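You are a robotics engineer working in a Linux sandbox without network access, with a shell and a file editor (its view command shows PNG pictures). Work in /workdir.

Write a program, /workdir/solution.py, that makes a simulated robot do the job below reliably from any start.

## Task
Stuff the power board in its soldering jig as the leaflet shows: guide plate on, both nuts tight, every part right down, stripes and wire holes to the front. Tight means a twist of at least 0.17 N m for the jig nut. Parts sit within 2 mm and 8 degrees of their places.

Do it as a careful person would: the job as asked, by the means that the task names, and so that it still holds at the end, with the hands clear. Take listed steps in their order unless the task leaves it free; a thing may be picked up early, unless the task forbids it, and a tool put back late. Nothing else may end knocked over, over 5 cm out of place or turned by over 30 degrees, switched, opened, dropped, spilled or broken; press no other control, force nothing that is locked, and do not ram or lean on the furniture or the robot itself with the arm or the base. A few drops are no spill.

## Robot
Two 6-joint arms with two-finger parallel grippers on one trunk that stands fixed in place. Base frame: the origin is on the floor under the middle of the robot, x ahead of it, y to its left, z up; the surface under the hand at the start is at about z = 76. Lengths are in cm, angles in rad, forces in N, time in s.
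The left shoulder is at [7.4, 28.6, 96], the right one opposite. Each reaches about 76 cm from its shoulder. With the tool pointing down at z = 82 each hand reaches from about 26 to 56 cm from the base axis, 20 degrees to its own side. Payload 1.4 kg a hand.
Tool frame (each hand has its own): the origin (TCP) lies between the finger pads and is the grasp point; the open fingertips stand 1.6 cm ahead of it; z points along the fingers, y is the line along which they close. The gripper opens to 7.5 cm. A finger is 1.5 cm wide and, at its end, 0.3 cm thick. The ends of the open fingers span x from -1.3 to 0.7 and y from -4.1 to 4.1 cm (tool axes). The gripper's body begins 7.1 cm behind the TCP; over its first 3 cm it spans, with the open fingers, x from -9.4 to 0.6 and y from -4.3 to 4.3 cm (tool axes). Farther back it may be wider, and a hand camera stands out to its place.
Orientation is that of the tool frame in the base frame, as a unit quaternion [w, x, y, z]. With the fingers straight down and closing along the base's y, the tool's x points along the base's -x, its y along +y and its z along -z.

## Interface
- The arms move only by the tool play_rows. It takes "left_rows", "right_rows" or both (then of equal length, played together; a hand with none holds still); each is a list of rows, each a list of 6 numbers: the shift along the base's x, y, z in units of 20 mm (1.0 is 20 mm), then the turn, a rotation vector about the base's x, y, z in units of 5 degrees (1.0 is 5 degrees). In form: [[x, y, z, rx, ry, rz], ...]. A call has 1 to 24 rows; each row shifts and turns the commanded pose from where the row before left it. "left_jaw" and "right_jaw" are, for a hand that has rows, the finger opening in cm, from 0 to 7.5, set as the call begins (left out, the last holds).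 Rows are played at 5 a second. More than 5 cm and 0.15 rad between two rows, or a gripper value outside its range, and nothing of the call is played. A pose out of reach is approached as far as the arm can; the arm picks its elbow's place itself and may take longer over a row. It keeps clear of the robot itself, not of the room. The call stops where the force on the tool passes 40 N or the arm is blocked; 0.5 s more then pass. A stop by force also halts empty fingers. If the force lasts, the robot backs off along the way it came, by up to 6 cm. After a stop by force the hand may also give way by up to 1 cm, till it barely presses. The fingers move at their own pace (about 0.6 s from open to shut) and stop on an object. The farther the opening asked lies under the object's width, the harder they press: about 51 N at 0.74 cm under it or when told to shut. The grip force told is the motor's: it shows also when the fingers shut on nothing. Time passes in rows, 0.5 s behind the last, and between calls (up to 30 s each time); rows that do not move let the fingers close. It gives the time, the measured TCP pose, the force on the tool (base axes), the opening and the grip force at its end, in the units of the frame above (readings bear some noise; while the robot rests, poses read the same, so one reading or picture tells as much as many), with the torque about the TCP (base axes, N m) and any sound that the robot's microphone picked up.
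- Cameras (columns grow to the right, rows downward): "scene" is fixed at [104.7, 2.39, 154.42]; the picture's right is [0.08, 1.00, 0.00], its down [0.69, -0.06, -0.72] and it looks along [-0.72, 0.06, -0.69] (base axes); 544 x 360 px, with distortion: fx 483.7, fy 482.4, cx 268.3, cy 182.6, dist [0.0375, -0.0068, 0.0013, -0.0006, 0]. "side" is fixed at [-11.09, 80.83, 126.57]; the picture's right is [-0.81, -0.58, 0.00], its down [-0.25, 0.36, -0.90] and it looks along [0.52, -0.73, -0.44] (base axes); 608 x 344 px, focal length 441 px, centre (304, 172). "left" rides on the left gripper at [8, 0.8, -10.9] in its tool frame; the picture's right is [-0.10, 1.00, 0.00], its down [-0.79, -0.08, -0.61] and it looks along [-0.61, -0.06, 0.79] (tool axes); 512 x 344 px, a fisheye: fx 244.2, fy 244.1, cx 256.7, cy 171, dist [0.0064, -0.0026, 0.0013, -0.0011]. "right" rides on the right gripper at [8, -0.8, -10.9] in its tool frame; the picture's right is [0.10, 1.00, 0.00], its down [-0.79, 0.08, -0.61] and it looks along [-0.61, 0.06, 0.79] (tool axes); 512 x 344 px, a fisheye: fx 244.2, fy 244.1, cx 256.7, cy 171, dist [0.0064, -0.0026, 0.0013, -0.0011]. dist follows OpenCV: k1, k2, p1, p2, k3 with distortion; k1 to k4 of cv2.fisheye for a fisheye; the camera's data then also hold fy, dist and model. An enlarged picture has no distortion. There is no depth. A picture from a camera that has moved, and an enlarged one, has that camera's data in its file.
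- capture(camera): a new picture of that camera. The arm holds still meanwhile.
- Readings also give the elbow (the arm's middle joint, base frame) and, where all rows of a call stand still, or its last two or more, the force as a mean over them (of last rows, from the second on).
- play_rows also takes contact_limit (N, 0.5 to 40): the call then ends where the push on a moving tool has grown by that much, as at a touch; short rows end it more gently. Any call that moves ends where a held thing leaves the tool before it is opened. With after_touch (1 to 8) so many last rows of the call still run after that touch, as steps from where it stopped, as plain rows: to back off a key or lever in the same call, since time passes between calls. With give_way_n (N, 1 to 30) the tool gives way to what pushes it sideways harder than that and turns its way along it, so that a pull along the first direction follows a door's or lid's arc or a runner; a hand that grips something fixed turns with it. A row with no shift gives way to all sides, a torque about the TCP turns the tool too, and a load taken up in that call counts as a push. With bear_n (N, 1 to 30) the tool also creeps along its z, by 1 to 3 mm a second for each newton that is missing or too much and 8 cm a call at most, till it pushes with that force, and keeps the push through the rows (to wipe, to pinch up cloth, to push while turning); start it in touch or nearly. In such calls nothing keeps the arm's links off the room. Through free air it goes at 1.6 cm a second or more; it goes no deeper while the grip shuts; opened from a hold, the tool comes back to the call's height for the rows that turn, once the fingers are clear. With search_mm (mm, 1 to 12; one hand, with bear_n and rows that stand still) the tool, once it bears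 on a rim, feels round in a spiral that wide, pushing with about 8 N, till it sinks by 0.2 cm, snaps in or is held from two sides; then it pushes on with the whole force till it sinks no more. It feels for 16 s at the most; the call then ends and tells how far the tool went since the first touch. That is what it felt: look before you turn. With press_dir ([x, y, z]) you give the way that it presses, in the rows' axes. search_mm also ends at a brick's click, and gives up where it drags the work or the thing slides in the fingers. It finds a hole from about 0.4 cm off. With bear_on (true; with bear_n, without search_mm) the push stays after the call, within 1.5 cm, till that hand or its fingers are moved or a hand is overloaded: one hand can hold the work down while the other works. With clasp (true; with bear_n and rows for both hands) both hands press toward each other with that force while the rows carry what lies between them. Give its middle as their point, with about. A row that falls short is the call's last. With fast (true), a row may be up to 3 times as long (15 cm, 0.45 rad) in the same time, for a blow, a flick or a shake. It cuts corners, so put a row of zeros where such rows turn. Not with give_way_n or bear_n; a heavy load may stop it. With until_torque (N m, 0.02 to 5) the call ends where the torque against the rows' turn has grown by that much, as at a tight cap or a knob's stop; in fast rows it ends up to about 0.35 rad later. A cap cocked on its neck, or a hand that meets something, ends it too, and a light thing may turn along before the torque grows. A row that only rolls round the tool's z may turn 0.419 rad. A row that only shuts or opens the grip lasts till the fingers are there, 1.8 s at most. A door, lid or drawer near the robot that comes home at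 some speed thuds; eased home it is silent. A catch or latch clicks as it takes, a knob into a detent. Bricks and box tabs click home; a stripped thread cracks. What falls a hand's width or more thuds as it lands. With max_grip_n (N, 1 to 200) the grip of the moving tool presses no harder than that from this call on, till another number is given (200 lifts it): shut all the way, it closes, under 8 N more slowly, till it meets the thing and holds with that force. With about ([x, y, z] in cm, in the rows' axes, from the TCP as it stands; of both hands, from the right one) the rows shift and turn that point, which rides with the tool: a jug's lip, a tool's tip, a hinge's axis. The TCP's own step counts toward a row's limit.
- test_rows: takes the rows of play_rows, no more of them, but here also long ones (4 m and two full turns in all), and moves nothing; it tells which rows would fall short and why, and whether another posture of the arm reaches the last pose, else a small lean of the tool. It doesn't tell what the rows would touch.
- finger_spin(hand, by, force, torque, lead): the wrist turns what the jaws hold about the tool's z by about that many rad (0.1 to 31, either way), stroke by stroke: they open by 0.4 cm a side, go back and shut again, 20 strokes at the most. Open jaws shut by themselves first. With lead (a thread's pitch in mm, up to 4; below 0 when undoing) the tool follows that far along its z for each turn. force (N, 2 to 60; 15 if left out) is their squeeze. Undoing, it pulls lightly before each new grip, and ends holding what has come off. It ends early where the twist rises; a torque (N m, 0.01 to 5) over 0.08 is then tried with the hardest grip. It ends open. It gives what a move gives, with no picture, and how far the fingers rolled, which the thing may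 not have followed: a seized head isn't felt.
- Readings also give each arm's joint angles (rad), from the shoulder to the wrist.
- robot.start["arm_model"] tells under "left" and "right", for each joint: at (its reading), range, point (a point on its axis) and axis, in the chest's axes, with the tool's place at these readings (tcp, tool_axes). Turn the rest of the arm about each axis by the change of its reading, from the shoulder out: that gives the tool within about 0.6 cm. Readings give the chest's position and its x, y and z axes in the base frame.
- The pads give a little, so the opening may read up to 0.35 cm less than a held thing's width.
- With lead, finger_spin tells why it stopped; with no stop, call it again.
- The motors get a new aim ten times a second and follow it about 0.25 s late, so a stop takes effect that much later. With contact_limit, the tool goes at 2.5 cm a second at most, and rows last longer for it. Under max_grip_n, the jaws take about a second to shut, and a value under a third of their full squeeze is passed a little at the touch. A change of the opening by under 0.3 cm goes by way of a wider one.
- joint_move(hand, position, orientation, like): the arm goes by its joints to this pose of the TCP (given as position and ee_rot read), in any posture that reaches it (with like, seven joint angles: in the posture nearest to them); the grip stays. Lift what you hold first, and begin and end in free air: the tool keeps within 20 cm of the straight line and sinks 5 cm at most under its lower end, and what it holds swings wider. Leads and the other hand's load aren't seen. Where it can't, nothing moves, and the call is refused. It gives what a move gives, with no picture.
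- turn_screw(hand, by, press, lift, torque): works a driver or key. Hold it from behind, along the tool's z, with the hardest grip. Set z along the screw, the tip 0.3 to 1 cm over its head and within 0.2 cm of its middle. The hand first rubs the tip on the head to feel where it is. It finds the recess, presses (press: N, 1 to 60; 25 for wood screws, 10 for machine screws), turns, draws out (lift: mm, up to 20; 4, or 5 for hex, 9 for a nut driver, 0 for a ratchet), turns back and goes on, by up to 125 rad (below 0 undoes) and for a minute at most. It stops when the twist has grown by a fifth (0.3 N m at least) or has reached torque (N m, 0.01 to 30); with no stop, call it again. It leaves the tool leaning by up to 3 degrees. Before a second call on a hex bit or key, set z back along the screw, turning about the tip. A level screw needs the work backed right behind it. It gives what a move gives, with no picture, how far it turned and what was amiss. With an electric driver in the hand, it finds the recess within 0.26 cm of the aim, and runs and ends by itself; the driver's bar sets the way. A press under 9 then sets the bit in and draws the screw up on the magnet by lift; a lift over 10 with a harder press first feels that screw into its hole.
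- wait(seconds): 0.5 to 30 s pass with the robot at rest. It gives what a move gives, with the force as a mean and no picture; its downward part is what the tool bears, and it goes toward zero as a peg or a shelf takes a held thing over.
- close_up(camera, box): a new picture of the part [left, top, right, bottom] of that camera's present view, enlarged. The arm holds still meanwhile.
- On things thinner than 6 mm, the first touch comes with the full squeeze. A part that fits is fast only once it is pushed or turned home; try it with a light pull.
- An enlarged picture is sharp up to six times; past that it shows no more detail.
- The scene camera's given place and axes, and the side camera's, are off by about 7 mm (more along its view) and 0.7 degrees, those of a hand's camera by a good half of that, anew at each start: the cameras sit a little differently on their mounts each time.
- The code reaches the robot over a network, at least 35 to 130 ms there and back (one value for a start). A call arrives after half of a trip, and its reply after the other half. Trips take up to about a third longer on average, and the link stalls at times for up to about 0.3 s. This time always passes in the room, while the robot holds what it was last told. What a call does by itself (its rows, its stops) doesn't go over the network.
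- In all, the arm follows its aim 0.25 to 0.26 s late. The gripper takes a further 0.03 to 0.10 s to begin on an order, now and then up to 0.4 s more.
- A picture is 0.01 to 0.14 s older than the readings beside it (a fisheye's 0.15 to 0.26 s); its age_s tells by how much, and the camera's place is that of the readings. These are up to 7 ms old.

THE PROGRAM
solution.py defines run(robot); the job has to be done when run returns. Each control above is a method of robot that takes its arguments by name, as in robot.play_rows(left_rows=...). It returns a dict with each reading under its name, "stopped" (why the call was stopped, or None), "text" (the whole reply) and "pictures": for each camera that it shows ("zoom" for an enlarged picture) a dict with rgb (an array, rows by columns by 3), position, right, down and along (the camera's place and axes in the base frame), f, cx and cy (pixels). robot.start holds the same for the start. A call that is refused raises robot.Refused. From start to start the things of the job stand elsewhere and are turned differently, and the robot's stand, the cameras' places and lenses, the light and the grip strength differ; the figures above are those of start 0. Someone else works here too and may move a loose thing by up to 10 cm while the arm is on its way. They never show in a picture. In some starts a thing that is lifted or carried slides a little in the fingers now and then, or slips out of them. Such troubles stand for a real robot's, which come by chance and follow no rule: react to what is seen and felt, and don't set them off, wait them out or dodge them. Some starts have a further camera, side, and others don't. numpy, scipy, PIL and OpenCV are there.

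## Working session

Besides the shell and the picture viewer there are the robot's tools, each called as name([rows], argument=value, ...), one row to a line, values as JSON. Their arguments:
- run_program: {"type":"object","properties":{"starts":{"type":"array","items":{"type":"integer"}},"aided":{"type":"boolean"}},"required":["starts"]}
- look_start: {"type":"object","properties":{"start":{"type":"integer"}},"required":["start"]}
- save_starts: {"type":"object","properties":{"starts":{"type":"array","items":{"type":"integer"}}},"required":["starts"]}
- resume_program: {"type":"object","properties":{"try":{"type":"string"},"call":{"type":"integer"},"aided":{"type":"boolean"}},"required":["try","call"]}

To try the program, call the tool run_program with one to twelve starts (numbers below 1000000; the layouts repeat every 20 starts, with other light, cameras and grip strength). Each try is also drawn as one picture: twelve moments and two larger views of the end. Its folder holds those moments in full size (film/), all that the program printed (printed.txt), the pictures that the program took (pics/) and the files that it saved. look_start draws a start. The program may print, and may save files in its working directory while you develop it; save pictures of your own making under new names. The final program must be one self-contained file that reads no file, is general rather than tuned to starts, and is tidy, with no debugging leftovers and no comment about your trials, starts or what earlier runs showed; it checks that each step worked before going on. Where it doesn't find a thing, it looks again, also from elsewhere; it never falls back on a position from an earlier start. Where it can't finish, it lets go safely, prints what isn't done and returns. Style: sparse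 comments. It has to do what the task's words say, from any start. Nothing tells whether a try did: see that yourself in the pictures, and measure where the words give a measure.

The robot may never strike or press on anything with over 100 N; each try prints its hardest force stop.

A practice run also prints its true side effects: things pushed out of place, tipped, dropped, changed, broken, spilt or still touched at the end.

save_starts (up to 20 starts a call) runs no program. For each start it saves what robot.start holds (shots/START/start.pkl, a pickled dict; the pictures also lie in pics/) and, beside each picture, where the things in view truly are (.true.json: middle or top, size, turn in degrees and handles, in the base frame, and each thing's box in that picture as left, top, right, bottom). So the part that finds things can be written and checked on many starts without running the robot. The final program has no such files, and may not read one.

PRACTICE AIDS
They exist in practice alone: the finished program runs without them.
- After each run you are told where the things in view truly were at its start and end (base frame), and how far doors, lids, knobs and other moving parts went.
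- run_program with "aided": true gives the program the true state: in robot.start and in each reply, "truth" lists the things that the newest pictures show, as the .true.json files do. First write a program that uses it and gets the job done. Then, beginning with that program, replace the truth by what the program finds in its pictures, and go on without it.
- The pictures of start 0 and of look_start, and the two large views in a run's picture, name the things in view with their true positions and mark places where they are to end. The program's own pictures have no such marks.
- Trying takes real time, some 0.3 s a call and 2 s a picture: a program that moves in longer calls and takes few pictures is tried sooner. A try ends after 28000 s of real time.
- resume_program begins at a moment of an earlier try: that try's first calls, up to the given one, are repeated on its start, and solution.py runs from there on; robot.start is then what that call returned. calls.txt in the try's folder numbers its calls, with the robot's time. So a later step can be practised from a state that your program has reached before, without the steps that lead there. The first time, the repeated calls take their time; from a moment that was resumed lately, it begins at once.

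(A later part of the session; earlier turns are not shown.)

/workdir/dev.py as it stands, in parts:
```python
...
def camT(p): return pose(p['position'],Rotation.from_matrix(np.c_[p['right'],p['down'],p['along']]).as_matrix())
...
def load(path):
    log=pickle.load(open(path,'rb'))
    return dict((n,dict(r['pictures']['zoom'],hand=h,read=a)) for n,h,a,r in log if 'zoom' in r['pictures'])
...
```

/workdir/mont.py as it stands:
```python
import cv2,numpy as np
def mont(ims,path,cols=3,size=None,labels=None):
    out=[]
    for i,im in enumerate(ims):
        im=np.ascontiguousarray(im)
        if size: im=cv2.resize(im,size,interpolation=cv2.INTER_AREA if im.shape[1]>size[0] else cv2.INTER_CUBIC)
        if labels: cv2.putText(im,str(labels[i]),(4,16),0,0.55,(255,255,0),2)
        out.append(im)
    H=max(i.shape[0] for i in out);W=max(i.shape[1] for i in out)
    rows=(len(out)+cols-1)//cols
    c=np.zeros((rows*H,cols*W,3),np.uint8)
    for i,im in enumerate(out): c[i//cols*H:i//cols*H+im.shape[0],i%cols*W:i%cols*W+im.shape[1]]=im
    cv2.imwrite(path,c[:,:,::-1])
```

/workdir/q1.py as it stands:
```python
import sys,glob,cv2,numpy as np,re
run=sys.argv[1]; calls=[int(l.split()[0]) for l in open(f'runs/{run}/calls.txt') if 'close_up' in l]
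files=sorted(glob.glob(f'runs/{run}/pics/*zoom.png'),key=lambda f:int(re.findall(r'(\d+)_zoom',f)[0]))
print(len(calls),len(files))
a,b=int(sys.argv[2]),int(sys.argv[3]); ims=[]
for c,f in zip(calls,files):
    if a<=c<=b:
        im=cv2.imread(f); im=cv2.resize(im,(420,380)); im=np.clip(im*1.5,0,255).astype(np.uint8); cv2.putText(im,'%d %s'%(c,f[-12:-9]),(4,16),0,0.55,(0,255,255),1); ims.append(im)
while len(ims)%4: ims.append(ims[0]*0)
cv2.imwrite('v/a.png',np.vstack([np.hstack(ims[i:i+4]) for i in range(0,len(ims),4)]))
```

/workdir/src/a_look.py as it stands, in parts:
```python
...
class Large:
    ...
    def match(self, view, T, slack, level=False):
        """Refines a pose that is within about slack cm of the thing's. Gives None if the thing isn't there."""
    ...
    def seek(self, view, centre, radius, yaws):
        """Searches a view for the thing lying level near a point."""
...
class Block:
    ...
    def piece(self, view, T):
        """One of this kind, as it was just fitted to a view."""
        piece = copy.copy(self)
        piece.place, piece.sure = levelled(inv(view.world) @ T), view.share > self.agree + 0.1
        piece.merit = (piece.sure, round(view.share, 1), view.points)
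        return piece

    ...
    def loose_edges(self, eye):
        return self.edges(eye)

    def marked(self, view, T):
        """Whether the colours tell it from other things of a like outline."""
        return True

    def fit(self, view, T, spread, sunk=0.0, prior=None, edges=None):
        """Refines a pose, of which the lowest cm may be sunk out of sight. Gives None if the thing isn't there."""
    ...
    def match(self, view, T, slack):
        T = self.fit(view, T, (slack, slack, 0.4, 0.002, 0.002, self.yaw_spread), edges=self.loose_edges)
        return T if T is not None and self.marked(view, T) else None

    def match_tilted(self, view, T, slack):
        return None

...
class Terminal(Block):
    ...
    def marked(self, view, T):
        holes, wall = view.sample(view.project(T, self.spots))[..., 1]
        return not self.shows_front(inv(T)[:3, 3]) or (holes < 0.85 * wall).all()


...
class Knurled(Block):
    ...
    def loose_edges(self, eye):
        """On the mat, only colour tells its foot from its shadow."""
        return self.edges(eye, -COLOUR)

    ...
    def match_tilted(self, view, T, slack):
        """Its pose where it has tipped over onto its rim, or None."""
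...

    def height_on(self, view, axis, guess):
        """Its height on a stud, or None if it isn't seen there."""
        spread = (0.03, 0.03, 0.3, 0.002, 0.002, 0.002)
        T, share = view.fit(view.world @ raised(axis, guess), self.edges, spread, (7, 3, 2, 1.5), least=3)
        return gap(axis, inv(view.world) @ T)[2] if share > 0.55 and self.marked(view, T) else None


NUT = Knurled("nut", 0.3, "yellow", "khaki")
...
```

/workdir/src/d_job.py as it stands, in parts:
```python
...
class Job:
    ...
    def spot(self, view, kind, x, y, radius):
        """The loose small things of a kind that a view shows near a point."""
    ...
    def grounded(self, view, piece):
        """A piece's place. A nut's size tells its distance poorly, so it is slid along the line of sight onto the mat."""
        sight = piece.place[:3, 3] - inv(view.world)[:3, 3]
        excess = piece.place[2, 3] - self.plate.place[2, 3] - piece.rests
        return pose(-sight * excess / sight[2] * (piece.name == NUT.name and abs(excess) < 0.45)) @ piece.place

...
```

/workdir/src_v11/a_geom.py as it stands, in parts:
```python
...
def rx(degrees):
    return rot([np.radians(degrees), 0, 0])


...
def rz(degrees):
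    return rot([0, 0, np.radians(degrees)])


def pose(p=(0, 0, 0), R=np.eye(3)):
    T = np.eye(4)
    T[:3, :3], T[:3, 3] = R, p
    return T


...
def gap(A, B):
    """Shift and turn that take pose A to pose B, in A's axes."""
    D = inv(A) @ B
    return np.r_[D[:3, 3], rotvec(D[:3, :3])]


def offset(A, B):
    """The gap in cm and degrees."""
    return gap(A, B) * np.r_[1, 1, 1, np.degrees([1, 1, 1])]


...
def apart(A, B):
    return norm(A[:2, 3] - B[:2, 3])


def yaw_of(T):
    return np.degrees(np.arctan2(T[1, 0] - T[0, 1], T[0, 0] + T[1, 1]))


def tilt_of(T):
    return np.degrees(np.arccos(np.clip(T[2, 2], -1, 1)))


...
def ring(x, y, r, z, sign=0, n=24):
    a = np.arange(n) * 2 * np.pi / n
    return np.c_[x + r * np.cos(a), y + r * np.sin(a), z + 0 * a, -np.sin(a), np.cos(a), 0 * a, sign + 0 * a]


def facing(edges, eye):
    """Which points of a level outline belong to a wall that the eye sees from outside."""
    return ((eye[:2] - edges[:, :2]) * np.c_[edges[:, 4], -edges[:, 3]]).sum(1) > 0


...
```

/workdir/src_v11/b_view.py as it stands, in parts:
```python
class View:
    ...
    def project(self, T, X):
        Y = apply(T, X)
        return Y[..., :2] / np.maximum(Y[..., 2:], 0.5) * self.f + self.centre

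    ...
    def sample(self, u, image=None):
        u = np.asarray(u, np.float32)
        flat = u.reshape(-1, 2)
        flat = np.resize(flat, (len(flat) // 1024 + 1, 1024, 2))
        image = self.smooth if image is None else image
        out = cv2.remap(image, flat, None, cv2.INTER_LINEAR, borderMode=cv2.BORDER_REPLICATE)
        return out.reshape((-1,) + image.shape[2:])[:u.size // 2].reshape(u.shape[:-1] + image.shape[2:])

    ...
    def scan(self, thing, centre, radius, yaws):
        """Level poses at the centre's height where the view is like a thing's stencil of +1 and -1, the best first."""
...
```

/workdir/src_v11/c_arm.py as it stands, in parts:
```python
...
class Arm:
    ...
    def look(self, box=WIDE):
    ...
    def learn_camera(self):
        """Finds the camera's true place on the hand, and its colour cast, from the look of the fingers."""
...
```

```bash
cd /workdir && cat > q2.py <<'E'
exec(open('dev.py').read())
import json,re
run=sys.argv[1]; want=[int(a) for a in sys.argv[2:]]
calls=[int(l.split()[0]) for l in open(f'runs/{run}/calls.txt') if 'close_up' in l]
files=dict(zip(calls,sorted(glob.glob(f'runs/{run}/pics/*zoom.png'),key=lambda f:int(re.findall(r'(\d+)_zoom',f)[0]))))
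class R:
    start=pickle.load(open('shots/%s/start.pkl'%run.split('start')[1],'rb'))
    def close_up(camera,box):
        f=files[R.call]; p=json.load(open(f[:-3]+'json')); p['rgb']=cv2.imread(f)[:,:,::-1].copy(); R.p=p
        return dict(pictures=dict(zoom=p))
job=Job(R); nominal={a.side:a.eye for a in job.arms}
for arm,c in ((job.right,calls[0]),(job.left,calls[1])):
    R.call=c; arm.opening=4.5; print(arm.learn_camera())
P=pose((46.4,10,79.7),rz(-90)); job.plate.place=P; job.datum=job.plate; ims=[]
for c in want:
    side,op=('right',5.4) if c<0 else ('left',7.5)
    c=abs(c)
    if c>1000: c-=1000; op=5.4
    arm=getattr(job,side); R.call=c; arm.opening=op; v=arm.look()
    v.world=arm.eye@inv(camT(R.p)@nominal[side])
    seen=job.plate.seek(v,P[:3,3],8,np.arange(-102,-77,3))
    if seen is None: print(c,'no plate'); continue
    v.world=seen@inv(P); t=time.time()
    ps=job.spot(v,NUT,38,10,15); im=v.rgb.copy()
    for p in ps:
        a=NUT.match(v,v.world@p.place,0.5); sa=(v.share,v.points)
        b=NUT.match_tilted(v,v.world@p.place,0.5)
        print(c,gap(P,p.place)[:3],p.merit,'level',a is not None,np.round(sa,2),'grounded',a is not None and gap(P,job.grounded(v,NUT.piece(v,a)))[:3],'tilted',b is not None and offset(P,inv(v.world)@b),'%.1fs'%(time.time()-t))
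E
python q2.py 032_start69 87 -90 -92 99 101 103 105 -108 -110 310 312 314 316 1318 1320 1330 1332; python q2.py 032_start59 91 -94 -96
cat > q3.py <<'E'
exec(open('dev.py').read())
class R: start=pickle.load(open('shots/0/start.pkl','rb'))
job=Job(R); n=fp=0
for f in sorted(glob.glob('runs/031_start*/d*.pkl')):
    d=pickle.load(open(f,'rb'))
    if d['load'] or d['plate'] is None or len(d['blocks'])<2 or not(d['opening']>7 or abs(d['opening']-5.4)<0.08 and len(d['blocks'])==2): continue
    arm=getattr(job,d['side']); arm.eye,arm.grey,arm.opening=d['eye'],d['grey'],d['opening']
    R.close_up=lambda camera,box: dict(pictures=dict(zoom=dict(rgb=cv2.imdecode(d['png'],1),f=d['f'],cx=d['c'][0],cy=d['c'][1])))
    v=arm.look(); v.world=d['world']; P=job.plate.place=d['plate']
    for T in v.scan(NUT,np.r_[d['tool'][:2,3],P[2,3]+NUT.rests],15,yaw_of(P)+NUT.yaws)[:8]:
        a=NUT.match(v,v.world@T,0.4); g=a is not None and gap(P,job.grounded(v,NUT.piece(v,a)))[:3]; b=NUT.match_tilted(v,v.world@T,0.4); n+=1
        if b is not None: print('TILT',f,d['opening'],a is not None,offset(P,inv(v.world)@b))
        if a is not None and d['opening']<6 and apart(T,d['tool'])<3: print(f[-16:],g)
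print(n)
E
time python q3.py
```

```text
False
False
True
True
91 [ -3.99  -10.524  -1.562] (np.True_, np.float64(1.0), 60) level True [ 1. 60.] grounded [ -3.992 -10.542  -1.5  ] tilted [ -3.915 -10.754  -1.136  14.72   16.909  -4.606] 0.1s
91 [  4.034 -10.529  -1.609] (np.True_, np.float64(1.0), 59) level True [ 0.98 59.  ] grounded [  3.992 -10.558  -1.5  ] tilted False 0.2s
94 no plate
96 no plate
TILT runs/031_start46/d0077.pkl 7.48 True [ -3.445 -10.986  -0.866  28.518  27.268  -0.276]
TILT runs/031_start46/d0077.pkl 7.48 True [  3.977 -10.473  -1.816  26.615  -2.998  -0.939]
TILT runs/031_start46/d0079.pkl 7.48 True [ -3.907 -11.089  -1.243  40.541  -0.219  -0.067]
TILT runs/031_start46/d0081.pkl 7.48 True [  4.147 -10.417  -1.681 -24.149  25.816  -0.372]
TILT runs/031_start46/d0081.pkl 7.48 True [ -3.788 -10.763  -1.944  24.347  48.83    5.283]
TILT runs/031_start46/d0083.pkl 7.48 True [  3.768 -11.029  -1.308  33.274 -26.999   1.425]
TILT runs/031_start46/d0083.pkl 7.48 True [ -3.904 -11.144  -1.149  38.838  17.839  -4.924]
TILT runs/031_start46/d0086.pkl 7.51 True [ -3.947 -11.014  -0.534  29.858   6.915   2.177]
tart46/d0089.pkl [  4.005 -10.56   -1.5  ]
tart46/d0091.pkl [  3.995 -10.529  -1.5  ]
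tart46/d0306.pkl [ -3.992 -10.544  -1.5  ]
tart46/d0308.pkl [ -3.987 -10.559  -1.5  ]
TILT runs/031_start46/d0418.pkl 7.49 False [ 24.77    1.115  -0.854 -30.317   9.52    4.635]
TILT runs/031_start46/d0418.pkl 7.49 False [ 18.523   1.085  -0.819 -31.147  15.383   9.859]
TILT runs/031_start46/d0418.pkl 7.49 False [ 18.304   1.252  -1.139 -31.877   3.939  -7.981]
TILT runs/031_start47/d0078.pkl 7.5 True [ -3.92  -10.806  -1.596  24.111   4.827   1.515]
TILT runs/031_start47/d0078.pkl 7.5 True [  4.077 -10.576  -1.717  23.791  22.427  -0.307]
TILT runs/031_start47/d0082.pkl 7.5 True [ -3.775 -10.756  -1.93   16.441  43.998   6.234]
TILT runs/031_start47/d0082.pkl 7.5 True [  4.429 -10.761  -1.331  24.549  21.82    6.861]
TILT runs/031_start47/d0087.pkl 7.45 True [ -3.9   -10.98   -0.622  26.213   7.828   2.466]
tart47/d0090.pkl [  4.054 -10.594  -1.5  ]
tart47/d0092.pkl [  4.04  -10.598  -1.5  ]
TILT runs/031_start47/d0239.pkl 5.35 True [ -4.017 -10.931  -1.567  39.287 -20.492   4.34 ]
tart47/d0239.pkl [ -3.929 -10.613  -1.5  ]
tart47/d0241.pkl [ -3.921 -10.632  -1.5  ]
TILT runs/031_start47/d0325.pkl 7.5 False [ 18.585   1.134  -0.995 -34.218  18.749  10.795]
TILT runs/031_start47/d0552.pkl 7.5 False [ 18.402   1.315  -1.253 -35.867   4.313 -11.294]
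TILT runs/031_start48/d0079.pkl 7.48 True [ -3.478 -10.943  -1.072  27.408  27.017  -0.088]
TILT runs/031_start48/d0079.pkl 7.48 True [  4.173 -10.946  -0.843  24.506  -1.451   5.141]
TILT runs/031_start48/d0081.pkl 7.48 True [ -3.807 -11.114  -1.065  32.494  16.749  -3.504]
TILT runs/031_start48/d0081.pkl 7.48 True [  3.812 -10.988  -1.326  37.098 -17.066   4.462]
TILT runs/031_start48/d0083.pkl 7.48 True [  4.448 -10.761  -1.291  23.099  24.9     0.402]
TILT runs/031_start48/d0083.pkl 7.48 True [ -3.688 -10.541  -1.838 -18.023  44.303  -5.851]
TILT runs/031_start48/d0085.pkl 7.48 True [ -4.055 -11.009  -1.307  33.422 -26.117   1.632]
TILT runs/031_start48/d0085.pkl 7.48 True [  3.922 -10.985  -1.344  37.915   4.655   1.462]
TILT runs/031_start48/d0088.pkl 7.48 True [  4.025 -10.864  -1.223  23.03    5.645  -3.878]
TILT runs/031_start48/d0088.pkl 7.48 True [ -3.883 -10.982  -0.69   25.077  12.594  -2.781]
tart48/d0091.pkl [  4.057 -10.607  -1.5  ]
tart48/d0093.pkl [  4.049 -10.588  -1.5  ]
TILT runs/031_start48/d0247.pkl 5.33 True [ -3.85  -10.513  -1.528  38.051 -24.722   3.034]
tart48/d0247.pkl [ -3.695 -10.138  -1.5  ]
TILT runs/031_start48/d0249.pkl 5.33 True [ -4.001 -10.982  -1.535  41.254 -16.31    5.559]
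tart48/d0249.pkl [ -3.927 -10.595  -1.5  ]
TILT runs/031_start48/d0251.pkl 5.33 True [ -3.825 -11.007  -1.441  36.325  13.704   4.323]
tart48/d0251.pkl [ -3.909 -10.597  -1.5  ]
TILT runs/031_start48/d0344.pkl 7.49 False [ 18.386   1.242  -1.207 -37.367  13.212   5.383]
TILT runs/031_start49/d0069.pkl 7.5 True [  4.016 -10.483  -1.864  22.471  -0.286  -0.093]
TILT runs/031_start49/d0069.pkl 7.5 True [ -3.477 -10.92   -1.08   26.765  26.646  -0.026]
TILT runs/031_start49/d0071.pkl 7.5 True [ -3.853 -11.075  -1.219  38.525   0.945   0.298]
TILT runs/031_start49/d0073.pkl 7.5 True [  4.601 -10.616  -1.104   4.462  34.645  -1.406]
TILT runs/031_start49/d0073.pkl 7.5 True [ -3.649 -10.766  -1.824  23.128  47.892   5.414]
TILT runs/031_start49/d0075.pkl 7.5 True [ -3.821 -11.147  -1.021  36.604   0.741   0.233]
TILT runs/031_start49/d0075.pkl 7.5 True [  4.033 -10.963  -1.335  32.532  16.304  -3.631]
TILT runs/031_start49/d0078.pkl 7.48 True [ -3.898 -10.926  -0.71   22.487  10.003  -2.779]
TILT runs/031_start49/d0078.pkl 7.48 True [  3.948 -10.833  -1.24   22.358  -4.205  -1.355]
tart49/d0081.pkl [  4.057 -10.571  -1.5  ]
tart49/d0083.pkl [  4.051 -10.532  -1.5  ]
TILT runs/031_start49/d0268.pkl 5.38 True [ -3.97  -10.959  -1.471  32.037   1.428   0.451]
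tart49/d0268.pkl [ -3.968 -10.574  -1.5  ]
TILT runs/031_start49/d0270.pkl 5.38 True [ -3.966 -11.004  -1.488  36.986   3.885   1.206]
tart49/d0270.pkl [ -3.968 -10.584  -1.5  ]
TILT runs/031_start49/d0368.pkl 7.49 False [ 18.541   1.137  -0.982 -33.23   14.354   4.208]
TILT runs/031_start49/d0368.pkl 7.49 False [ 24.657   1.319  -1.353 -31.406  19.075   9.836]
TILT runs/031_start49/d0368.pkl 7.49 False [ 18.018   1.355  -1.417 -32.547  24.434  10.243]
TILT runs/031_start50/d0072.pkl 7.51 True [ -3.735 -10.493  -1.513 -18.187  30.842  -2.814]
TILT runs/031_start50/d0072.pkl 7.51 True [  3.988 -10.493  -1.833  28.412  16.643  -2.625]
TILT runs/031_start50/d0074.pkl 7.51 True [  3.744 -10.996  -1.291  29.959 -26.887   0.681]
TILT runs/031_start50/d0076.pkl 7.51 True [ -3.713 -10.736  -1.852  21.008  48.212   5.933]
TILT runs/031_start50/d0076.pkl 7.51 True [  4.401 -10.678  -1.381  12.238  32.987  -3.858]
TILT runs/031_start50/d0078.pkl 7.51 True [ -4.022 -10.485  -1.716  15.784  20.343   1.003]
TILT runs/031_start50/d0081.pkl 7.53 True [ -3.904 -10.834  -0.992  15.733  16.705  -4.93 ]
TILT runs/031_start50/d0081.pkl 7.53 True [  3.781 -10.931  -0.957  28.672  -5.19   -1.634]
tart50/d0084.pkl [  3.989 -10.572  -1.5  ]
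tart50/d0086.pkl [  3.983 -10.562  -1.5  ]
TILT runs/031_start50/d0228.pkl 5.41 True [ -4.139 -10.899  -1.573  39.714 -23.033   3.835]
tart50/d0228.pkl [ -4.016 -10.561  -1.5  ]
tart50/d0230.pkl [ -4.012 -10.562  -1.5  ]
TILT runs/031_start50/d0365.pkl 7.5 False [ 18.274   1.349  -1.333 -36.095  10.418  -3.291]
TILT runs/031_start50/d0365.pkl 7.5 False [ 18.206   1.399  -1.434 -34.686   0.719 -10.881]
TILT runs/031_start51/d0077.pkl 7.5 True [  4.024 -10.531  -1.791  32.998   2.211   0.696]
TILT runs/031_start51/d0079.pkl 7.5 True [  3.735 -11.018  -1.243  31.165 -28.2     0.67 ]
TILT runs/031_start51/d0081.pkl 7.5 True [ -3.919 -10.718  -1.949  15.539  38.56    5.181]
TILT runs/031_start51/d0081.pkl 7.5 True [  4.428 -10.686  -1.377  15.718  31.57    3.549]
TILT runs/031_start51/d0086.pkl 7.44 True [ -3.95  -10.918  -0.689  26.669   5.537   1.728]
tart51/d0089.pkl [  4.027 -10.572  -1.5  ]
tart51/d0091.pkl [  4.014 -10.549  -1.5  ]
TILT runs/031_start51/d0255.pkl 5.36 True [ -3.97  -10.981  -1.397  29.182   0.035   0.002]
tart51/d0255.pkl [ -3.96  -10.562  -1.5  ]
tart51/d0257.pkl [ -3.938 -10.577  -1.5  ]
TILT runs/031_start51/d0369.pkl 7.49 False [ 24.92    1.21   -0.966 -33.316   2.011  -0.634]
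TILT runs/031_start51/d0369.pkl 7.49 False [ 18.481   1.26   -1.118 -33.305   4.133  -8.346]
TILT runs/031_start51/d0583.pkl 7.49 False [ 18.474   1.232  -1.078 -33.506   5.55   -8.698]
TILT runs/031_start52/d0072.pkl 7.52 True [  4.006 -10.469  -1.85   19.314  18.573  -0.181]
TILT runs/031_start52/d0072.pkl 7.52 True [ -3.928 -10.761  -1.527  24.912   4.124   1.316]
TILT runs/031_start52/d0074.pkl 7.52 True [  4.061 -10.881  -1.473  31.233  13.503  -3.963]
TILT runs/031_start52/d0074.pkl 7.52 True [ -3.832 -11.106  -1.054  37.414   1.246   0.392]
TILT runs/031_start52/d0076.pkl 7.52 True [ -3.591 -10.638  -1.65    7.842  47.071  -2.447]
TILT runs/031_start52/d0076.pkl 7.52 True [  4.398 -10.753  -1.349  24.268  27.586   0.739]
TILT runs/031_start52/d0081.pkl 7.45 True [ -3.875 -10.847  -0.864  18.176  16.9    -5.702]
tart52/d0084.pkl [  4.026 -10.557  -1.5  ]
tart52/d0086.pkl [  4.016 -10.552  -1.5  ]
TILT runs/031_start52/d0235.pkl 5.36 True [ -4.131 -10.833  -1.633  36.183 -28.513   1.717]
tart52/d0235.pkl [ -3.958 -10.569  -1.5  ]
tart52/d0237.pkl [ -3.946 -10.576  -1.5  ]
TILT runs/031_start52/d0312.pkl 7.47 False [ 18.509   1.163  -1.051 -36.004   7.543  -2.378]
TILT runs/031_start52/d0312.pkl 7.47 False [ 18.326   1.29   -1.341 -35.377   2.536  -8.433]
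TILT runs/031_start53/d0089.pkl 7.51 True [  4.133 -10.882  -0.91   25.775   0.094   5.767]
TILT runs/031_start53/d0089.pkl 7.51 True [ -3.504 -10.879  -0.994  26.963  25.542  -0.317]
TILT runs/031_start53/d0091.pkl 7.51 True [ -3.881 -11.088  -1.167  39.915  -0.542  -0.172]
TILT runs/031_start53/d0091.pkl 7.51 True [  3.768 -10.895  -1.453  30.862 -30.663   0.05 ]
TILT runs/031_start53/d0093.pkl 7.51 True [  4.112 -10.433  -1.666 -20.192  19.468   0.16 ]
TILT runs/031_start53/d0093.pkl 7.51 True [ -3.744 -10.725  -1.711  20.361  37.201   3.782]
TILT runs/031_start53/d0095.pkl 7.51 True [ -4.132 -10.9    -1.392  31.819 -28.364   0.775]
TILT runs/031_start53/d0095.pkl 7.51 True [  3.887 -10.979  -1.371  39.913   4.198   1.319]
TILT runs/031_start53/d0098.pkl 7.46 True [ -3.868 -10.837  -1.013  19.34   17.611  -6.055]
TILT runs/031_start53/d0098.pkl 7.46 True [  3.754 -10.911  -0.964  25.82  -10.962   3.309]
tart53/d0101.pkl [  4.026 -10.564  -1.5  ]
tart53/d0103.pkl [  4.02  -10.554  -1.5  ]
TILT runs/031_start53/d0291.pkl 5.36 True [ -4.074 -10.804  -1.661  38.591 -20.836   4.03 ]
tart53/d0291.pkl [ -3.965 -10.542  -1.5  ]
TILT runs/031_start53/d0293.pkl 5.36 True [ -3.991 -11.081  -1.424  38.79    0.914   0.284]
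tart53/d0293.pkl [ -3.972 -10.555  -1.5  ]
TILT runs/031_start53/d0412.pkl 7.45 False [ 24.726   1.257  -1.099 -28.094   9.026   4.245]
TILT runs/031_start53/d0412.pkl 7.45 False [ 17.983   1.433  -1.463 -27.023  22.597   8.51 ]
TILT runs/031_start53/d0412.pkl 7.45 False [ 18.533   1.146  -0.949 -28.217  18.027   8.903]
TILT runs/031_start54/d0079.pkl 7.5 True [ -3.742 -10.492  -1.428 -23.109  27.189  -0.912]
TILT runs/031_start54/d0079.pkl 7.5 True [  3.962 -10.585  -1.763  25.446  13.794  -2.595]
TILT runs/031_start54/d0083.pkl 7.5 True [ -3.757 -10.681  -1.799   4.618  46.064  -1.445]
TILT runs/031_start54/d0083.pkl 7.5 True [  4.346 -10.702  -1.412  12.467  31.499  -3.908]
TILT runs/031_start54/d0085.pkl 7.5 True [ -4.047 -10.583  -1.689  13.261  23.171   2.209]
TILT runs/031_start54/d0085.pkl 7.5 True [  3.965 -10.669  -1.623  22.733   8.126   2.583]
TILT runs/031_start54/d0088.pkl 7.46 True [ -3.915 -11.08   -0.551  27.104  12.621  -3.229]
TILT runs/031_start54/d0088.pkl 7.46 True [  4.011 -10.636  -1.752  31.873 -32.301  -0.112]
tart54/d0091.pkl [  3.944 -10.66   -1.5  ]
tart54/d0093.pkl [  3.934 -10.65   -1.5  ]
tart54/d0248.pkl [ -3.972 -10.647  -1.5  ]
tart54/d0250.pkl [ -3.976 -10.634  -1.5  ]
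TILT runs/031_start54/d0348.pkl 7.47 False [ 18.373   1.176  -1.289 -40.577   3.926  -9.877]
TILT runs/031_start55/d0077.pkl 7.51 True [  3.945 -10.588  -1.8    26.495  -3.078  -0.961]
TILT runs/031_start55/d0077.pkl 7.51 True [ -3.825 -10.536  -1.562 -15.499  24.06   -1.899]
TILT runs/031_start55/d0079.pkl 7.51 True [ -3.894 -11.13   -1.258  36.866  18.153  -4.173]
TILT runs/031_start55/d0081.pkl 7.51 True [  4.243 -10.841  -1.401  24.302  17.107   5.346]
TILT runs/031_start55/d0081.pkl 7.51 True [ -3.454 -10.699  -1.519   6.321  49.873  -1.929]
TILT runs/031_start55/d0083.pkl 7.51 True [  3.721 -11.099  -1.229  30.497 -28.087   0.556]
TILT runs/031_start55/d0086.pkl 7.45 True [ -3.93  -10.933  -0.892  19.908  15.054  -6.244]
TILT runs/031_start55/d0086.pkl 7.45 True [  3.779 -10.992  -1.027  28.18   -5.632  -1.774]
tart55/d0089.pkl [  3.977 -10.647  -1.5  ]
tart55/d0091.pkl [  3.965 -10.643  -1.5  ]
TILT runs/031_start55/d0256.pkl 5.35 True [ -4.023 -11.018  -1.457  33.649   1.16    0.364]
tart55/d0256.pkl [ -4.009 -10.62   -1.5  ]
TILT runs/031_start55/d0258.pkl 5.35 True [ -4.12  -10.908  -1.618  38.323 -21.347   3.899]
tart55/d0258.pkl [ -4.014 -10.615  -1.5  ]
TILT runs/031_start55/d0342.pkl 7.51 False [ 18.455   1.145  -1.01  -33.973   3.119 -10.681]
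TILT runs/031_start55/d0564.pkl 7.49 False [ 24.638   1.197  -1.114 -28.325  12.637   8.936]
TILT runs/031_start55/d0564.pkl 7.49 False [ 18.503   1.139  -1.008 -32.74   13.069   4.389]
TILT runs/031_start55/d0633.pkl 7.46 False [ 18.157   1.195  -1.057 -34.065  18.728   3.41 ]
TILT runs/031_start56/d0096.pkl 7.55 True [ -3.681 -10.443  -1.499 -20.048  31.108  -2.458]
TILT runs/031_start56/d0096.pkl 7.55 True [  4.017 -10.522  -1.726  31.092   6.919   2.181]
TILT runs/031_start56/d0100.pkl 7.55 True [ -3.465 -10.586  -1.618   4.521  49.1    -1.422]
TILT runs/031_start56/d0100.pkl 7.55 True [  4.467 -10.636  -1.281  12.357  31.578  -3.895]
TILT runs/031_start56/d0102.pkl 7.55 True [ -3.98  -10.481  -1.68   13.728  19.968   1.39 ]
TILT runs/031_start56/d0105.pkl 7.45 True [ -3.941 -10.965  -0.58   27.228   6.968   2.193]
tart56/d0108.pkl [  3.996 -10.56   -1.5  ]
tart56/d0110.pkl [  3.994 -10.52   -1.5  ]
TILT runs/031_start56/d0248.pkl 5.35 True [ -3.978 -11.036  -1.38   35.051   2.476   0.774]
tart56/d0248.pkl [ -3.955 -10.57   -1.5  ]
tart56/d0250.pkl [ -3.957 -10.57   -1.5  ]
TILT runs/031_start56/d0331.pkl 7.5 False [ 18.347   1.303  -1.304 -38.245   3.139  -9.217]
TILT runs/031_start56/d0540.pkl 7.51 False [ 18.548   1.145  -1.016 -36.252  19.242  11.448]
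TILT runs/031_start57/d0077.pkl 7.48 True [  4.049 -10.511  -1.712  13.695  19.477   1.285]
TILT runs/031_start57/d0079.pkl 7.48 True [ -3.771 -11.08   -1.289  35.515  21.797  -3.07 ]
TILT runs/031_start57/d0081.pkl 7.48 True [  4.488 -10.68   -1.349   9.115  36.216  -2.88 ]
TILT runs/031_start57/d0081.pkl 7.48 True [ -3.568 -10.478  -1.765 -20.947  47.256  -5.834]
TILT runs/031_start57/d0083.pkl 7.48 True [ -3.99  -10.446  -1.783  22.202  19.432  -0.616]
TILT runs/031_start57/d0086.pkl 7.44 True [ -3.94  -10.587  -1.697  28.107   7.122   2.245]
tart57/d0088.pkl [  4.058 -10.566  -1.5  ]
tart57/d0090.pkl [  4.052 -10.597  -1.5  ]
tart57/d0273.pkl [ -3.939 -10.582  -1.5  ]
TILT runs/031_start57/d0275.pkl 5.38 True [ -3.88  -10.953  -1.527  34.264   9.399   2.967]
tart57/d0275.pkl [ -3.941 -10.609  -1.5  ]
TILT runs/031_start57/d0374.pkl 7.48 False [ 18.452   1.174  -1.049 -36.99    7.616  -2.399]
TILT runs/031_start57/d0374.pkl 7.48 False [ 18.325   1.254  -1.235 -36.101   2.629  -8.635]
296Traceback (most recent call last):
  File "/workdir/q2.py", line 21, in <module>
    seen=job.plate.seek(v,P[:3,3],8,np.arange(-102,-77,3))
  File "/workdir/src/a_look.py", line 96, in seek
    for T, turn in itertools.product(view.scan(self, centre + (0, 0, height), radius, yaws)[:1], turns):
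                                     ~~~~~~~~~^^^^^^^^^^^^^^^^^^^^^^^^^^^^^^^^^^^^^^^^^^^^^
  File "/workdir/src/b_view.py", line 113, in scan
    X, image, layers = np.dstack([grid, 0 * grid[..., 0]]) + centre, thing.image(self), []
                                                                     ~~~~~~~~~~~^^^^^^
  File "/workdir/src/a_look.py", line 68, in image
    return view.contrast(*self.colours)
           ~~~~~~~~~~~~~^^^^^^^^^^^^^^^
  File "/workdir/src/b_view.py", line 107, in contrast
    return cv2.GaussianBlur(2 * self.where(*colours).astype(np.float32) - (self.hidden == 0), (0, 0), 1.0)
                                ~~~~~~~~~~^^^^^^^^^^
  File "/workdir/src/b_view.py", line 97, in where
    return np.isin([name for name, _ in PALETTE], colours)[self.labels] & (self.hidden == 0)
                                                           ^^^^^^^^^^^
AttributeError: 'View' object has no attribute 'labels'

real	0m37.388s
user	0m34.168s
sys	0m1.187s
```

```bash
cd /workdir && sed -n 1,14p runs/032_start69/calls.txt | tr '\n' ';'; python - <<'E'
import pickle,numpy as np,json
s=pickle.load(open('shots/69/start.pkl','rb'))
for k in ('left','right'): print(k,{a:b for a,b in s['pictures'][k].items() if a!='rgb'}, open(f'runs/032_start69/pics/000_{k}.json').read())
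E
python q1.py 032_start69 1 12; sed -i 's/    R.call=c; arm.opening=4.5; print(arm.learn_camera())/    R.call=c; arm.opening=4.5; _f=View.fit; View.fit=lambda *a,**k:(lambda r:(print(r[1]),(r[0],1))[1])(_f(*a,**k)); arm.learn_camera(); View.fit=_f/' q2.py;  python q2.py 032_start69 87 -90 -92 99 101 103 105 -108 -110 310 312 314 316 1318 1320 1330 1332
```

```text
1 3.0 s play_rows;2 6.8 s play_rows;3 6.9 s close_up;4 8.8 s play_rows;5 8.8 s close_up;6 11.9 s play_rows;7 15.1 s play_rows;8 15.2 s close_up;9 16.2 s play_rows;10 16.3 s close_up;11 18.2 s play_rows;12 18.3 s close_up;13 19.9 s play_rows;14 20.0 s close_up;left {'position': array([ 18.44,   7.39, 109.89]), 'right': array([ 0.1152,  0.9934, -0.0026]), 'down': array([ 0.7808, -0.0889,  0.6183]), 'along': array([ 0.614 , -0.0732, -0.786 ]), 'f': 244.2, 'cx': 256.7, 'cy': 171.0, 'fy': 244.1, 'dist': array([ 0.0064, -0.0026,  0.0013, -0.0011]), 'model': 'fisheye', 'age_s': 0.197} {"position": [18.44, 7.39, 109.89], "right": [0.1152, 0.9934, -0.0026], "down": [0.7808, -0.0889, 0.6183], "along": [0.614, -0.0732, -0.786], "f": 244.2, "cx": 256.7, "cy": 171.0, "fy": 244.1, "dist": [0.0064, -0.0026, 0.0013, -0.0011], "model": "fisheye", "age_s": 0.197}
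right {'position': array([ 15.89, -49.48, 109.42]), 'right': array([-0.0833,  0.9965, -0.0033]), 'down': array([0.789 , 0.0679, 0.6107]), 'along': array([ 0.6088,  0.0482, -0.7919]), 'f': 244.2, 'cx': 256.7, 'cy': 171.0, 'fy': 244.1, 'dist': array([ 0.0064, -0.0026,  0.0013, -0.0011]), 'model': 'fisheye', 'age_s': 0.179} {"position": [15.89, -49.48, 109.42], "right": [-0.0833, 0.9965, -0.0033], "down": [0.789, 0.0679, 0.6107], "along": [0.6088, 0.0482, -0.7919], "f": 244.2, "cx": 256.7, "cy": 171.0, "fy": 244.1, "dist": [0.0064, -0.0026, 0.0013, -0.0011], "model": "fisheye", "age_s": 0.179}
122 122
0.7931034482758621
0.3275862068965517
87 [ -3.958 -10.532  -1.788] (np.True_, np.float64(0.9), 53) level True [ 0.88 53.  ] grounded [ -3.956 -10.603  -1.5  ] tilted [ -3.949 -10.302  -1.865 -22.45    1.251  -0.397] 0.2s
87 [  4.238 -10.482  -1.941] (np.True_, np.float64(0.9), 56) level True [ 0.98 59.  ] grounded [  4.313 -10.425  -2.145] tilted False 0.2s
90 no plate
92 no plate
99 [ -3.968 -10.534  -1.778] (np.True_, np.float64(1.0), 60) level True [ 1. 60.] grounded [ -3.969 -10.607  -1.5  ] tilted False 0.2s
99 [ 4.337 -9.33  -1.803] (np.False_, np.float64(0.8), 46) level False [ 0.65 39.  ] grounded False tilted [ 4.435 -9.248 -2.168 36.502 18.869 -3.11 ] 0.3s
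101 [ -3.994 -10.667  -1.374] (np.True_, np.float64(1.0), 60) level True [ 1. 60.] grounded [ -4.011 -10.67   -1.5  ] tilted False 0.2s
101 [ 4.159 -9.472 -1.275] (np.False_, np.float64(0.6), 35) level False [ 0.62 37.  ] grounded False tilted [ 4.145 -9.489 -1.303 38.398 20.813 -3.341] 0.3s
103 [ -3.854 -10.645  -2.137] (np.True_, np.float64(1.0), 59) level True [ 0.97 58.  ] grounded [ -3.82  -10.648  -2.284] tilted False 0.2s
103 [ 4.31  -9.426 -1.578] (np.False_, np.float64(0.4), 21) level False [ 0.53 32.  ] grounded False tilted [  4.374  -9.431  -1.713  34.108  23.807 -11.658] 0.3s
105 [ 4.067 -9.241 -2.373] (np.False_, np.float64(0.7), 44) level True [ 0.77 46.  ] grounded [ 4.024 -9.143 -2.762] tilted [ 4.031 -9.201 -2.785 24.225  1.886  0.547] 0.1s
105 [ -4.108 -10.595  -1.695] (np.True_, np.float64(0.9), 55) level True [ 0.92 55.  ] grounded [ -4.024 -10.624  -1.5  ] tilted False 0.2s
108 no plate
110 no plate
310 [ 4.362 -9.287 -1.885] (np.False_, np.float64(0.6), 35) level False [ 0.68 41.  ] grounded False tilted [  4.568  -9.055  -2.451  23.31   25.437 -21.095] 0.2s
312 [ 4.18  -9.437 -1.416] (np.False_, np.float64(0.7), 43) level False [ 0.56 33.  ] grounded False tilted [ 4.163 -9.437 -1.333 37.204 22.617 -6.444] 0.2s
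314 [ 4.196 -9.414 -1.428] (np.False_, np.float64(0.4), 24) level False [ 0.52 31.  ] grounded False tilted [ 4.19  -9.399 -1.391 35.525 22.178 -6.032] 0.2s
316 [ 4.05  -9.215 -2.266] (np.False_, np.float64(0.7), 44) level True [ 0.75 45.  ] grounded [ 4.009 -9.119 -2.637] tilted [ 4.014 -9.062 -2.878 11.118 19.743 -3.612] 0.1s
318 no plate
320 no plate
330 no plate
332 no plate
```

View /workdir/v/a.png

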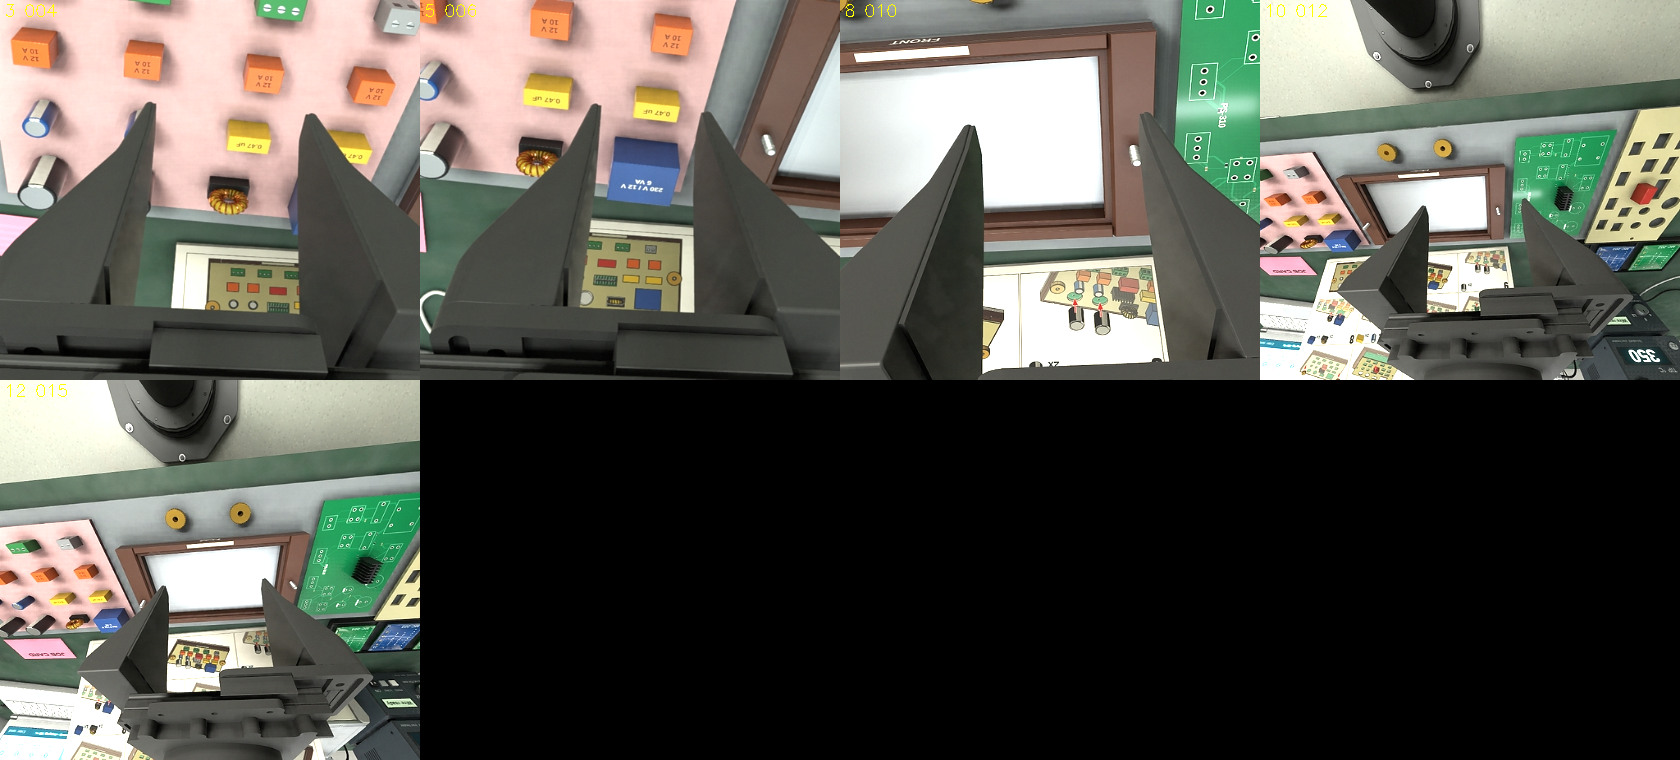

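```bash
cd /workdir && python - <<'E'
def sub(p,old,new):
    s=open(p).read(); assert s.count(old)==1,(p,old,s.count(old)); open(p,'w').write(s.replace(old,new))
L='src/a_look.py'
s=open(L).read(); a=s.index('''    def match_tilted(self, view, T, slack):
        """Its pose'''); b=s.index('    def height_on')
s=s[:a]+'''    def tilted_edges(self, eye):
        top = ring(0, 0, 1.2, 0, n=48)
        return np.vstack([self.loose_edges(eye), top[facing(top, eye)]])

    def match_tilted(self, view, T, slack):
        """Its pose where it has tipped over onto its rim, or None."""
        fits, spread = [], (slack, slack, 0.4, 0.2, 0.2, 0.002)
        for way in range(0, 360, 30):
            seen = self.fit(view, T @ pose(R=rz(way) @ rx(40) @ rz(-way)), spread, edges=self.tilted_edges)
            if seen is not None and view.share > 0.8 and 30 < tilt_of(inv(view.world) @ seen) < 55:
                bore, face = (np.median(view.sample(view.project(seen, ring(0, 0, r, 0)[:, :3]))[:, 0]) for r in (0.15, 0.7))
                fits += [(view.points, seen)] * bool(bore < 0.7 * face and self.marked(view, seen))
        return self.fit(view, max(fits, key=lambda fit: fit[0])[1], np.minimum(spread, 0.2), edges=self.tilted_edges) if fits else None

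'''+s[b:]
open(L,'w').write(s)
sub('q2.py',"for arm,c in ((job.right,calls[0]),(job.left,calls[1])):","for arm,c,op in ((job.right,calls[1],3.0),(job.left,calls[2],4.5)):")
sub('q2.py',"arm.opening=4.5;","arm.opening=op;")
sub('q2.py',"""    if seen is None: print(c,'no plate'); continue
    v.world=seen@inv(P); t=time.time()""","""    if seen is None: seen=job.plate.match(v,v.world@P,1.9)
    if seen is None: print(c,'no plate')
    else: v.world=seen@inv(P)
    t=time.time()""")
sub('q2.py',"'%.1fs'","'%.2f'%v.share,'%.1fs'")
sub('q3.py',"        if a is not None and d['opening']<6 and apart(T,d['tool'])<3: print(f[-16:],g)\n","")
sub('q3.py',"inv(v.world)@b))","inv(v.world)@b),'%.2f'%v.share)")
E
python q2.py 032_start69 87 -90 -92 99 101 103 105 -108 -110 310 312 314 316 1318 1320 1330 1332; python q3.py
```

```text
0.9482758620689655
0.896551724137931
87 [ -3.954 -10.598  -1.588] (np.True_, np.float64(1.0), 60) level True [ 1. 60.] grounded [ -3.952 -10.619  -1.5  ] tilted False 0.94 0.2s
87 [  4.021 -10.627  -1.437] (np.True_, np.float64(1.0), 60) level True [ 1. 60.] grounded [  4.042 -10.612  -1.5  ] tilted False 0.86 0.3s
90 [ -3.774 -10.929  -1.267] (np.True_, np.float64(1.0), 59) level True [ 0.95 57.  ] grounded [ -3.976 -10.65   -1.5  ] tilted False 0.52 0.2s
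90 [  4.028 -10.792  -1.348] (np.True_, np.float64(1.0), 59) level True [ 0.98 59.  ] grounded [  4.007 -10.608  -1.5  ] tilted False 0.69 0.3s
92 [ -3.783 -10.888  -1.313] (np.True_, np.float64(0.9), 55) level True [ 0.92 55.  ] grounded [ -3.972 -10.627  -1.5  ] tilted False 0.45 0.2s
92 [  4.052 -10.894  -1.282] (np.True_, np.float64(1.0), 59) level True [ 0.98 59.  ] grounded [  4.01  -10.588  -1.5  ] tilted False 0.56 0.3s
99 [ -3.954 -10.607  -1.53 ] (np.True_, np.float64(1.0), 60) level True [ 1. 60.] grounded [ -3.954 -10.614  -1.5  ] tilted False 0.93 0.2s
99 [ 4.144 -9.081 -1.763] (np.False_, np.float64(0.8), 45) level True [ 0.75 45.  ] grounded [ 4.05  -9.168 -1.5  ] tilted [ 4.3   -9.318 -1.871 33.864 17.794 -0.554] 0.95 0.3s
101 [ -3.946 -10.65   -1.149] (np.True_, np.float64(1.0), 60) level True [ 1. 60.] grounded [ -3.992 -10.66   -1.5  ] tilted False 1.00 0.3s
101 [ 4.137 -9.453 -1.324] (np.True_, np.float64(0.9), 74) level False [ 0.58 35.  ] grounded False tilted [ 4.122 -9.457 -1.259 35.635 20.065 -3.576] 0.89 0.4s
103 [ -3.928 -10.644  -1.881] (np.True_, np.float64(1.0), 60) level True [ 1. 60.] grounded [ -3.907 -10.645  -1.977] tilted False 1.00 0.3s
103 [ 4.208 -9.45  -1.511] (np.True_, np.float64(0.9), 77) level False [ 0.53 32.  ] grounded False tilted [ 4.231 -9.449 -1.551 38.234 14.491 10.342] 0.93 0.5s
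105 [ 4.067 -9.245 -2.361] (np.False_, np.float64(0.8), 46) level True [ 0.8 48. ] grounded [ 4.025 -9.148 -2.742] tilted [ 4.064 -9.273 -2.269 26.767 19.415  7.332] 0.89 0.2s
105 [ -3.989 -10.637  -1.471] (np.True_, np.float64(1.0), 60) level True [ 1. 60.] grounded [ -4.003 -10.632  -1.5  ] tilted [ -3.94  -10.676  -1.449   6.054   5.675  -5.423] 0.99 0.3s
108 [ 4.053 -9.735 -1.219] (np.True_, np.float64(0.9), 77) level False [ 0.48 29.  ] grounded False tilted [ 4.042 -9.76  -1.201 40.273 15.864 11.339] 0.94 0.5s
108 [ -3.951 -10.877  -1.307] (np.True_, np.float64(1.0), 59) level True [ 0.98 59.  ] grounded [ -3.983 -10.633  -1.5  ] tilted False 0.51 0.6s
108 [ 4.066 -9.707 -1.241] (np.True_, np.float64(0.9), 76) level False [ 0.43 26.  ] grounded False tilted [ 4.045 -9.753 -1.206 38.763 19.133  2.211] 0.95 0.7s
110 [ -3.935 -10.936  -1.279] (np.True_, np.float64(1.0), 59) level True [ 0.98 59.  ] grounded [ -3.979 -10.614  -1.5  ] tilted False 0.49 0.5s
110 [ 4.065 -9.683 -1.268] (np.True_, np.float64(1.0), 80) level False [ 0.33 20.  ] grounded False tilted [ 4.065 -9.683 -1.27  38.349 21.327 -3.815] 0.94 0.6s
110 [ 4.093 -9.617 -1.312] (np.True_, np.float64(1.0), 78) level False [ 0.43 26.  ] grounded False tilted [ 4.064 -9.683 -1.268 37.5   22.55  -7.804] 0.96 0.8s
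310 [ 4.23  -9.34  -1.642] (np.True_, np.float64(1.0), 79) level True [ 0.73 44.  ] grounded [ 4.063 -9.126 -1.5  ] tilted [ 4.236 -9.334 -1.661 33.731 20.723 -7.269] 0.95 0.3s
312 [ 4.168 -9.404 -1.424] (np.True_, np.float64(0.8), 70) level False [ 0.55 33.  ] grounded False tilted [ 4.179 -9.404 -1.473 36.36  17.329  6.039] 0.86 0.3s
314 [ 4.125 -9.408 -1.343] (np.True_, np.float64(0.9), 76) level False [ 0.58 35.  ] grounded False tilted [  4.106  -9.408  -1.306  31.416  27.261 -26.81 ] 0.90 0.3s
316 [ 4.049 -9.21  -2.279] (np.False_, np.float64(0.8), 46) level True [ 0.78 47.  ] grounded [ 4.013 -9.124 -2.615] tilted [ 4.072 -9.297 -1.958 31.038 21.25   1.035] 0.90 0.2s
318 no plate
318 [ 5.338 -9.052 -1.274] (np.True_, np.float64(0.9), 75) level False [ 0.5 30. ] grounded False tilted [ 5.336 -9.064 -1.26  42.251 17.651  2.817] 0.93 0.3s
320 no plate
330 [ 4.174 -9.298 -1.585] (np.True_, np.float64(0.9), 71) level False [ 0.55 33.  ] grounded False tilted [  4.174  -9.295  -1.589  32.932  26.806 -25.735] 0.89 0.3s
332 [ 4.169 -9.29  -1.576] (np.True_, np.float64(0.9), 74) level False [ 0.55 33.  ] grounded False tilted [  4.168  -9.297  -1.568  34.51   26.83  -24.713] 0.93 0.3s
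TILT runs/031_start46/d0077.pkl 7.48 True [  3.98  -10.456  -1.902  30.59    4.676   1.622] 0.97
TILT runs/031_start47/d0078.pkl 7.5 True [  4.051 -10.565  -1.722  31.102   7.979   2.694] 0.98
TILT runs/031_start48/d0079.pkl 7.48 True [ -3.285 -10.994  -0.693  22.517  25.835   4.059] 0.84
TILT runs/031_start49/d0078.pkl 7.48 True [  4.144 -10.555  -1.788  19.842 -21.536   3.574] 0.88
TILT runs/031_start50/d0072.pkl 7.51 True [  3.973 -10.493  -1.854  29.372  15.475  -5.996] 1.00
TILT runs/031_start51/d0077.pkl 7.5 True [  4.036 -10.525  -1.746  31.007   5.774   1.997] 0.96
TILT runs/031_start51/d0086.pkl 7.44 True [  4.231 -10.478  -2.151   9.523 -27.802  -1.901] 0.99
TILT runs/031_start54/d0085.pkl 7.5 True [ -4.109 -10.516  -1.957  36.91   14.52   -2.146] 0.93
TILT runs/031_start54/d0085.pkl 7.5 True [  4.03  -10.512  -2.001  36.339 -21.558  -0.181] 0.85
TILT runs/031_start55/d0077.pkl 7.51 True [  3.95  -10.558  -1.885  28.98   11.13   -1.463] 0.97
TILT runs/031_start56/d0096.pkl 7.55 True [  4.021 -10.506  -1.735  28.47   12.478  -6.851] 0.97
TILT runs/031_start56/d0102.pkl 7.55 True [ -4.037 -10.351  -2.08   42.413   9.16    3.189] 0.86
TILT runs/031_start57/d0077.pkl 7.48 True [  4.016 -10.438  -1.971  31.378   9.849  -2.541] 0.98
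TILT runs/031_start57/d0083.pkl 7.48 True [ -3.967 -10.504  -1.675   2.068   1.378   1.505] 0.98
TILT runs/031_start57/d0086.pkl 7.44 True [  4.257 -10.444  -2.191  18.905 -26.702   1.033] 0.99
296
```

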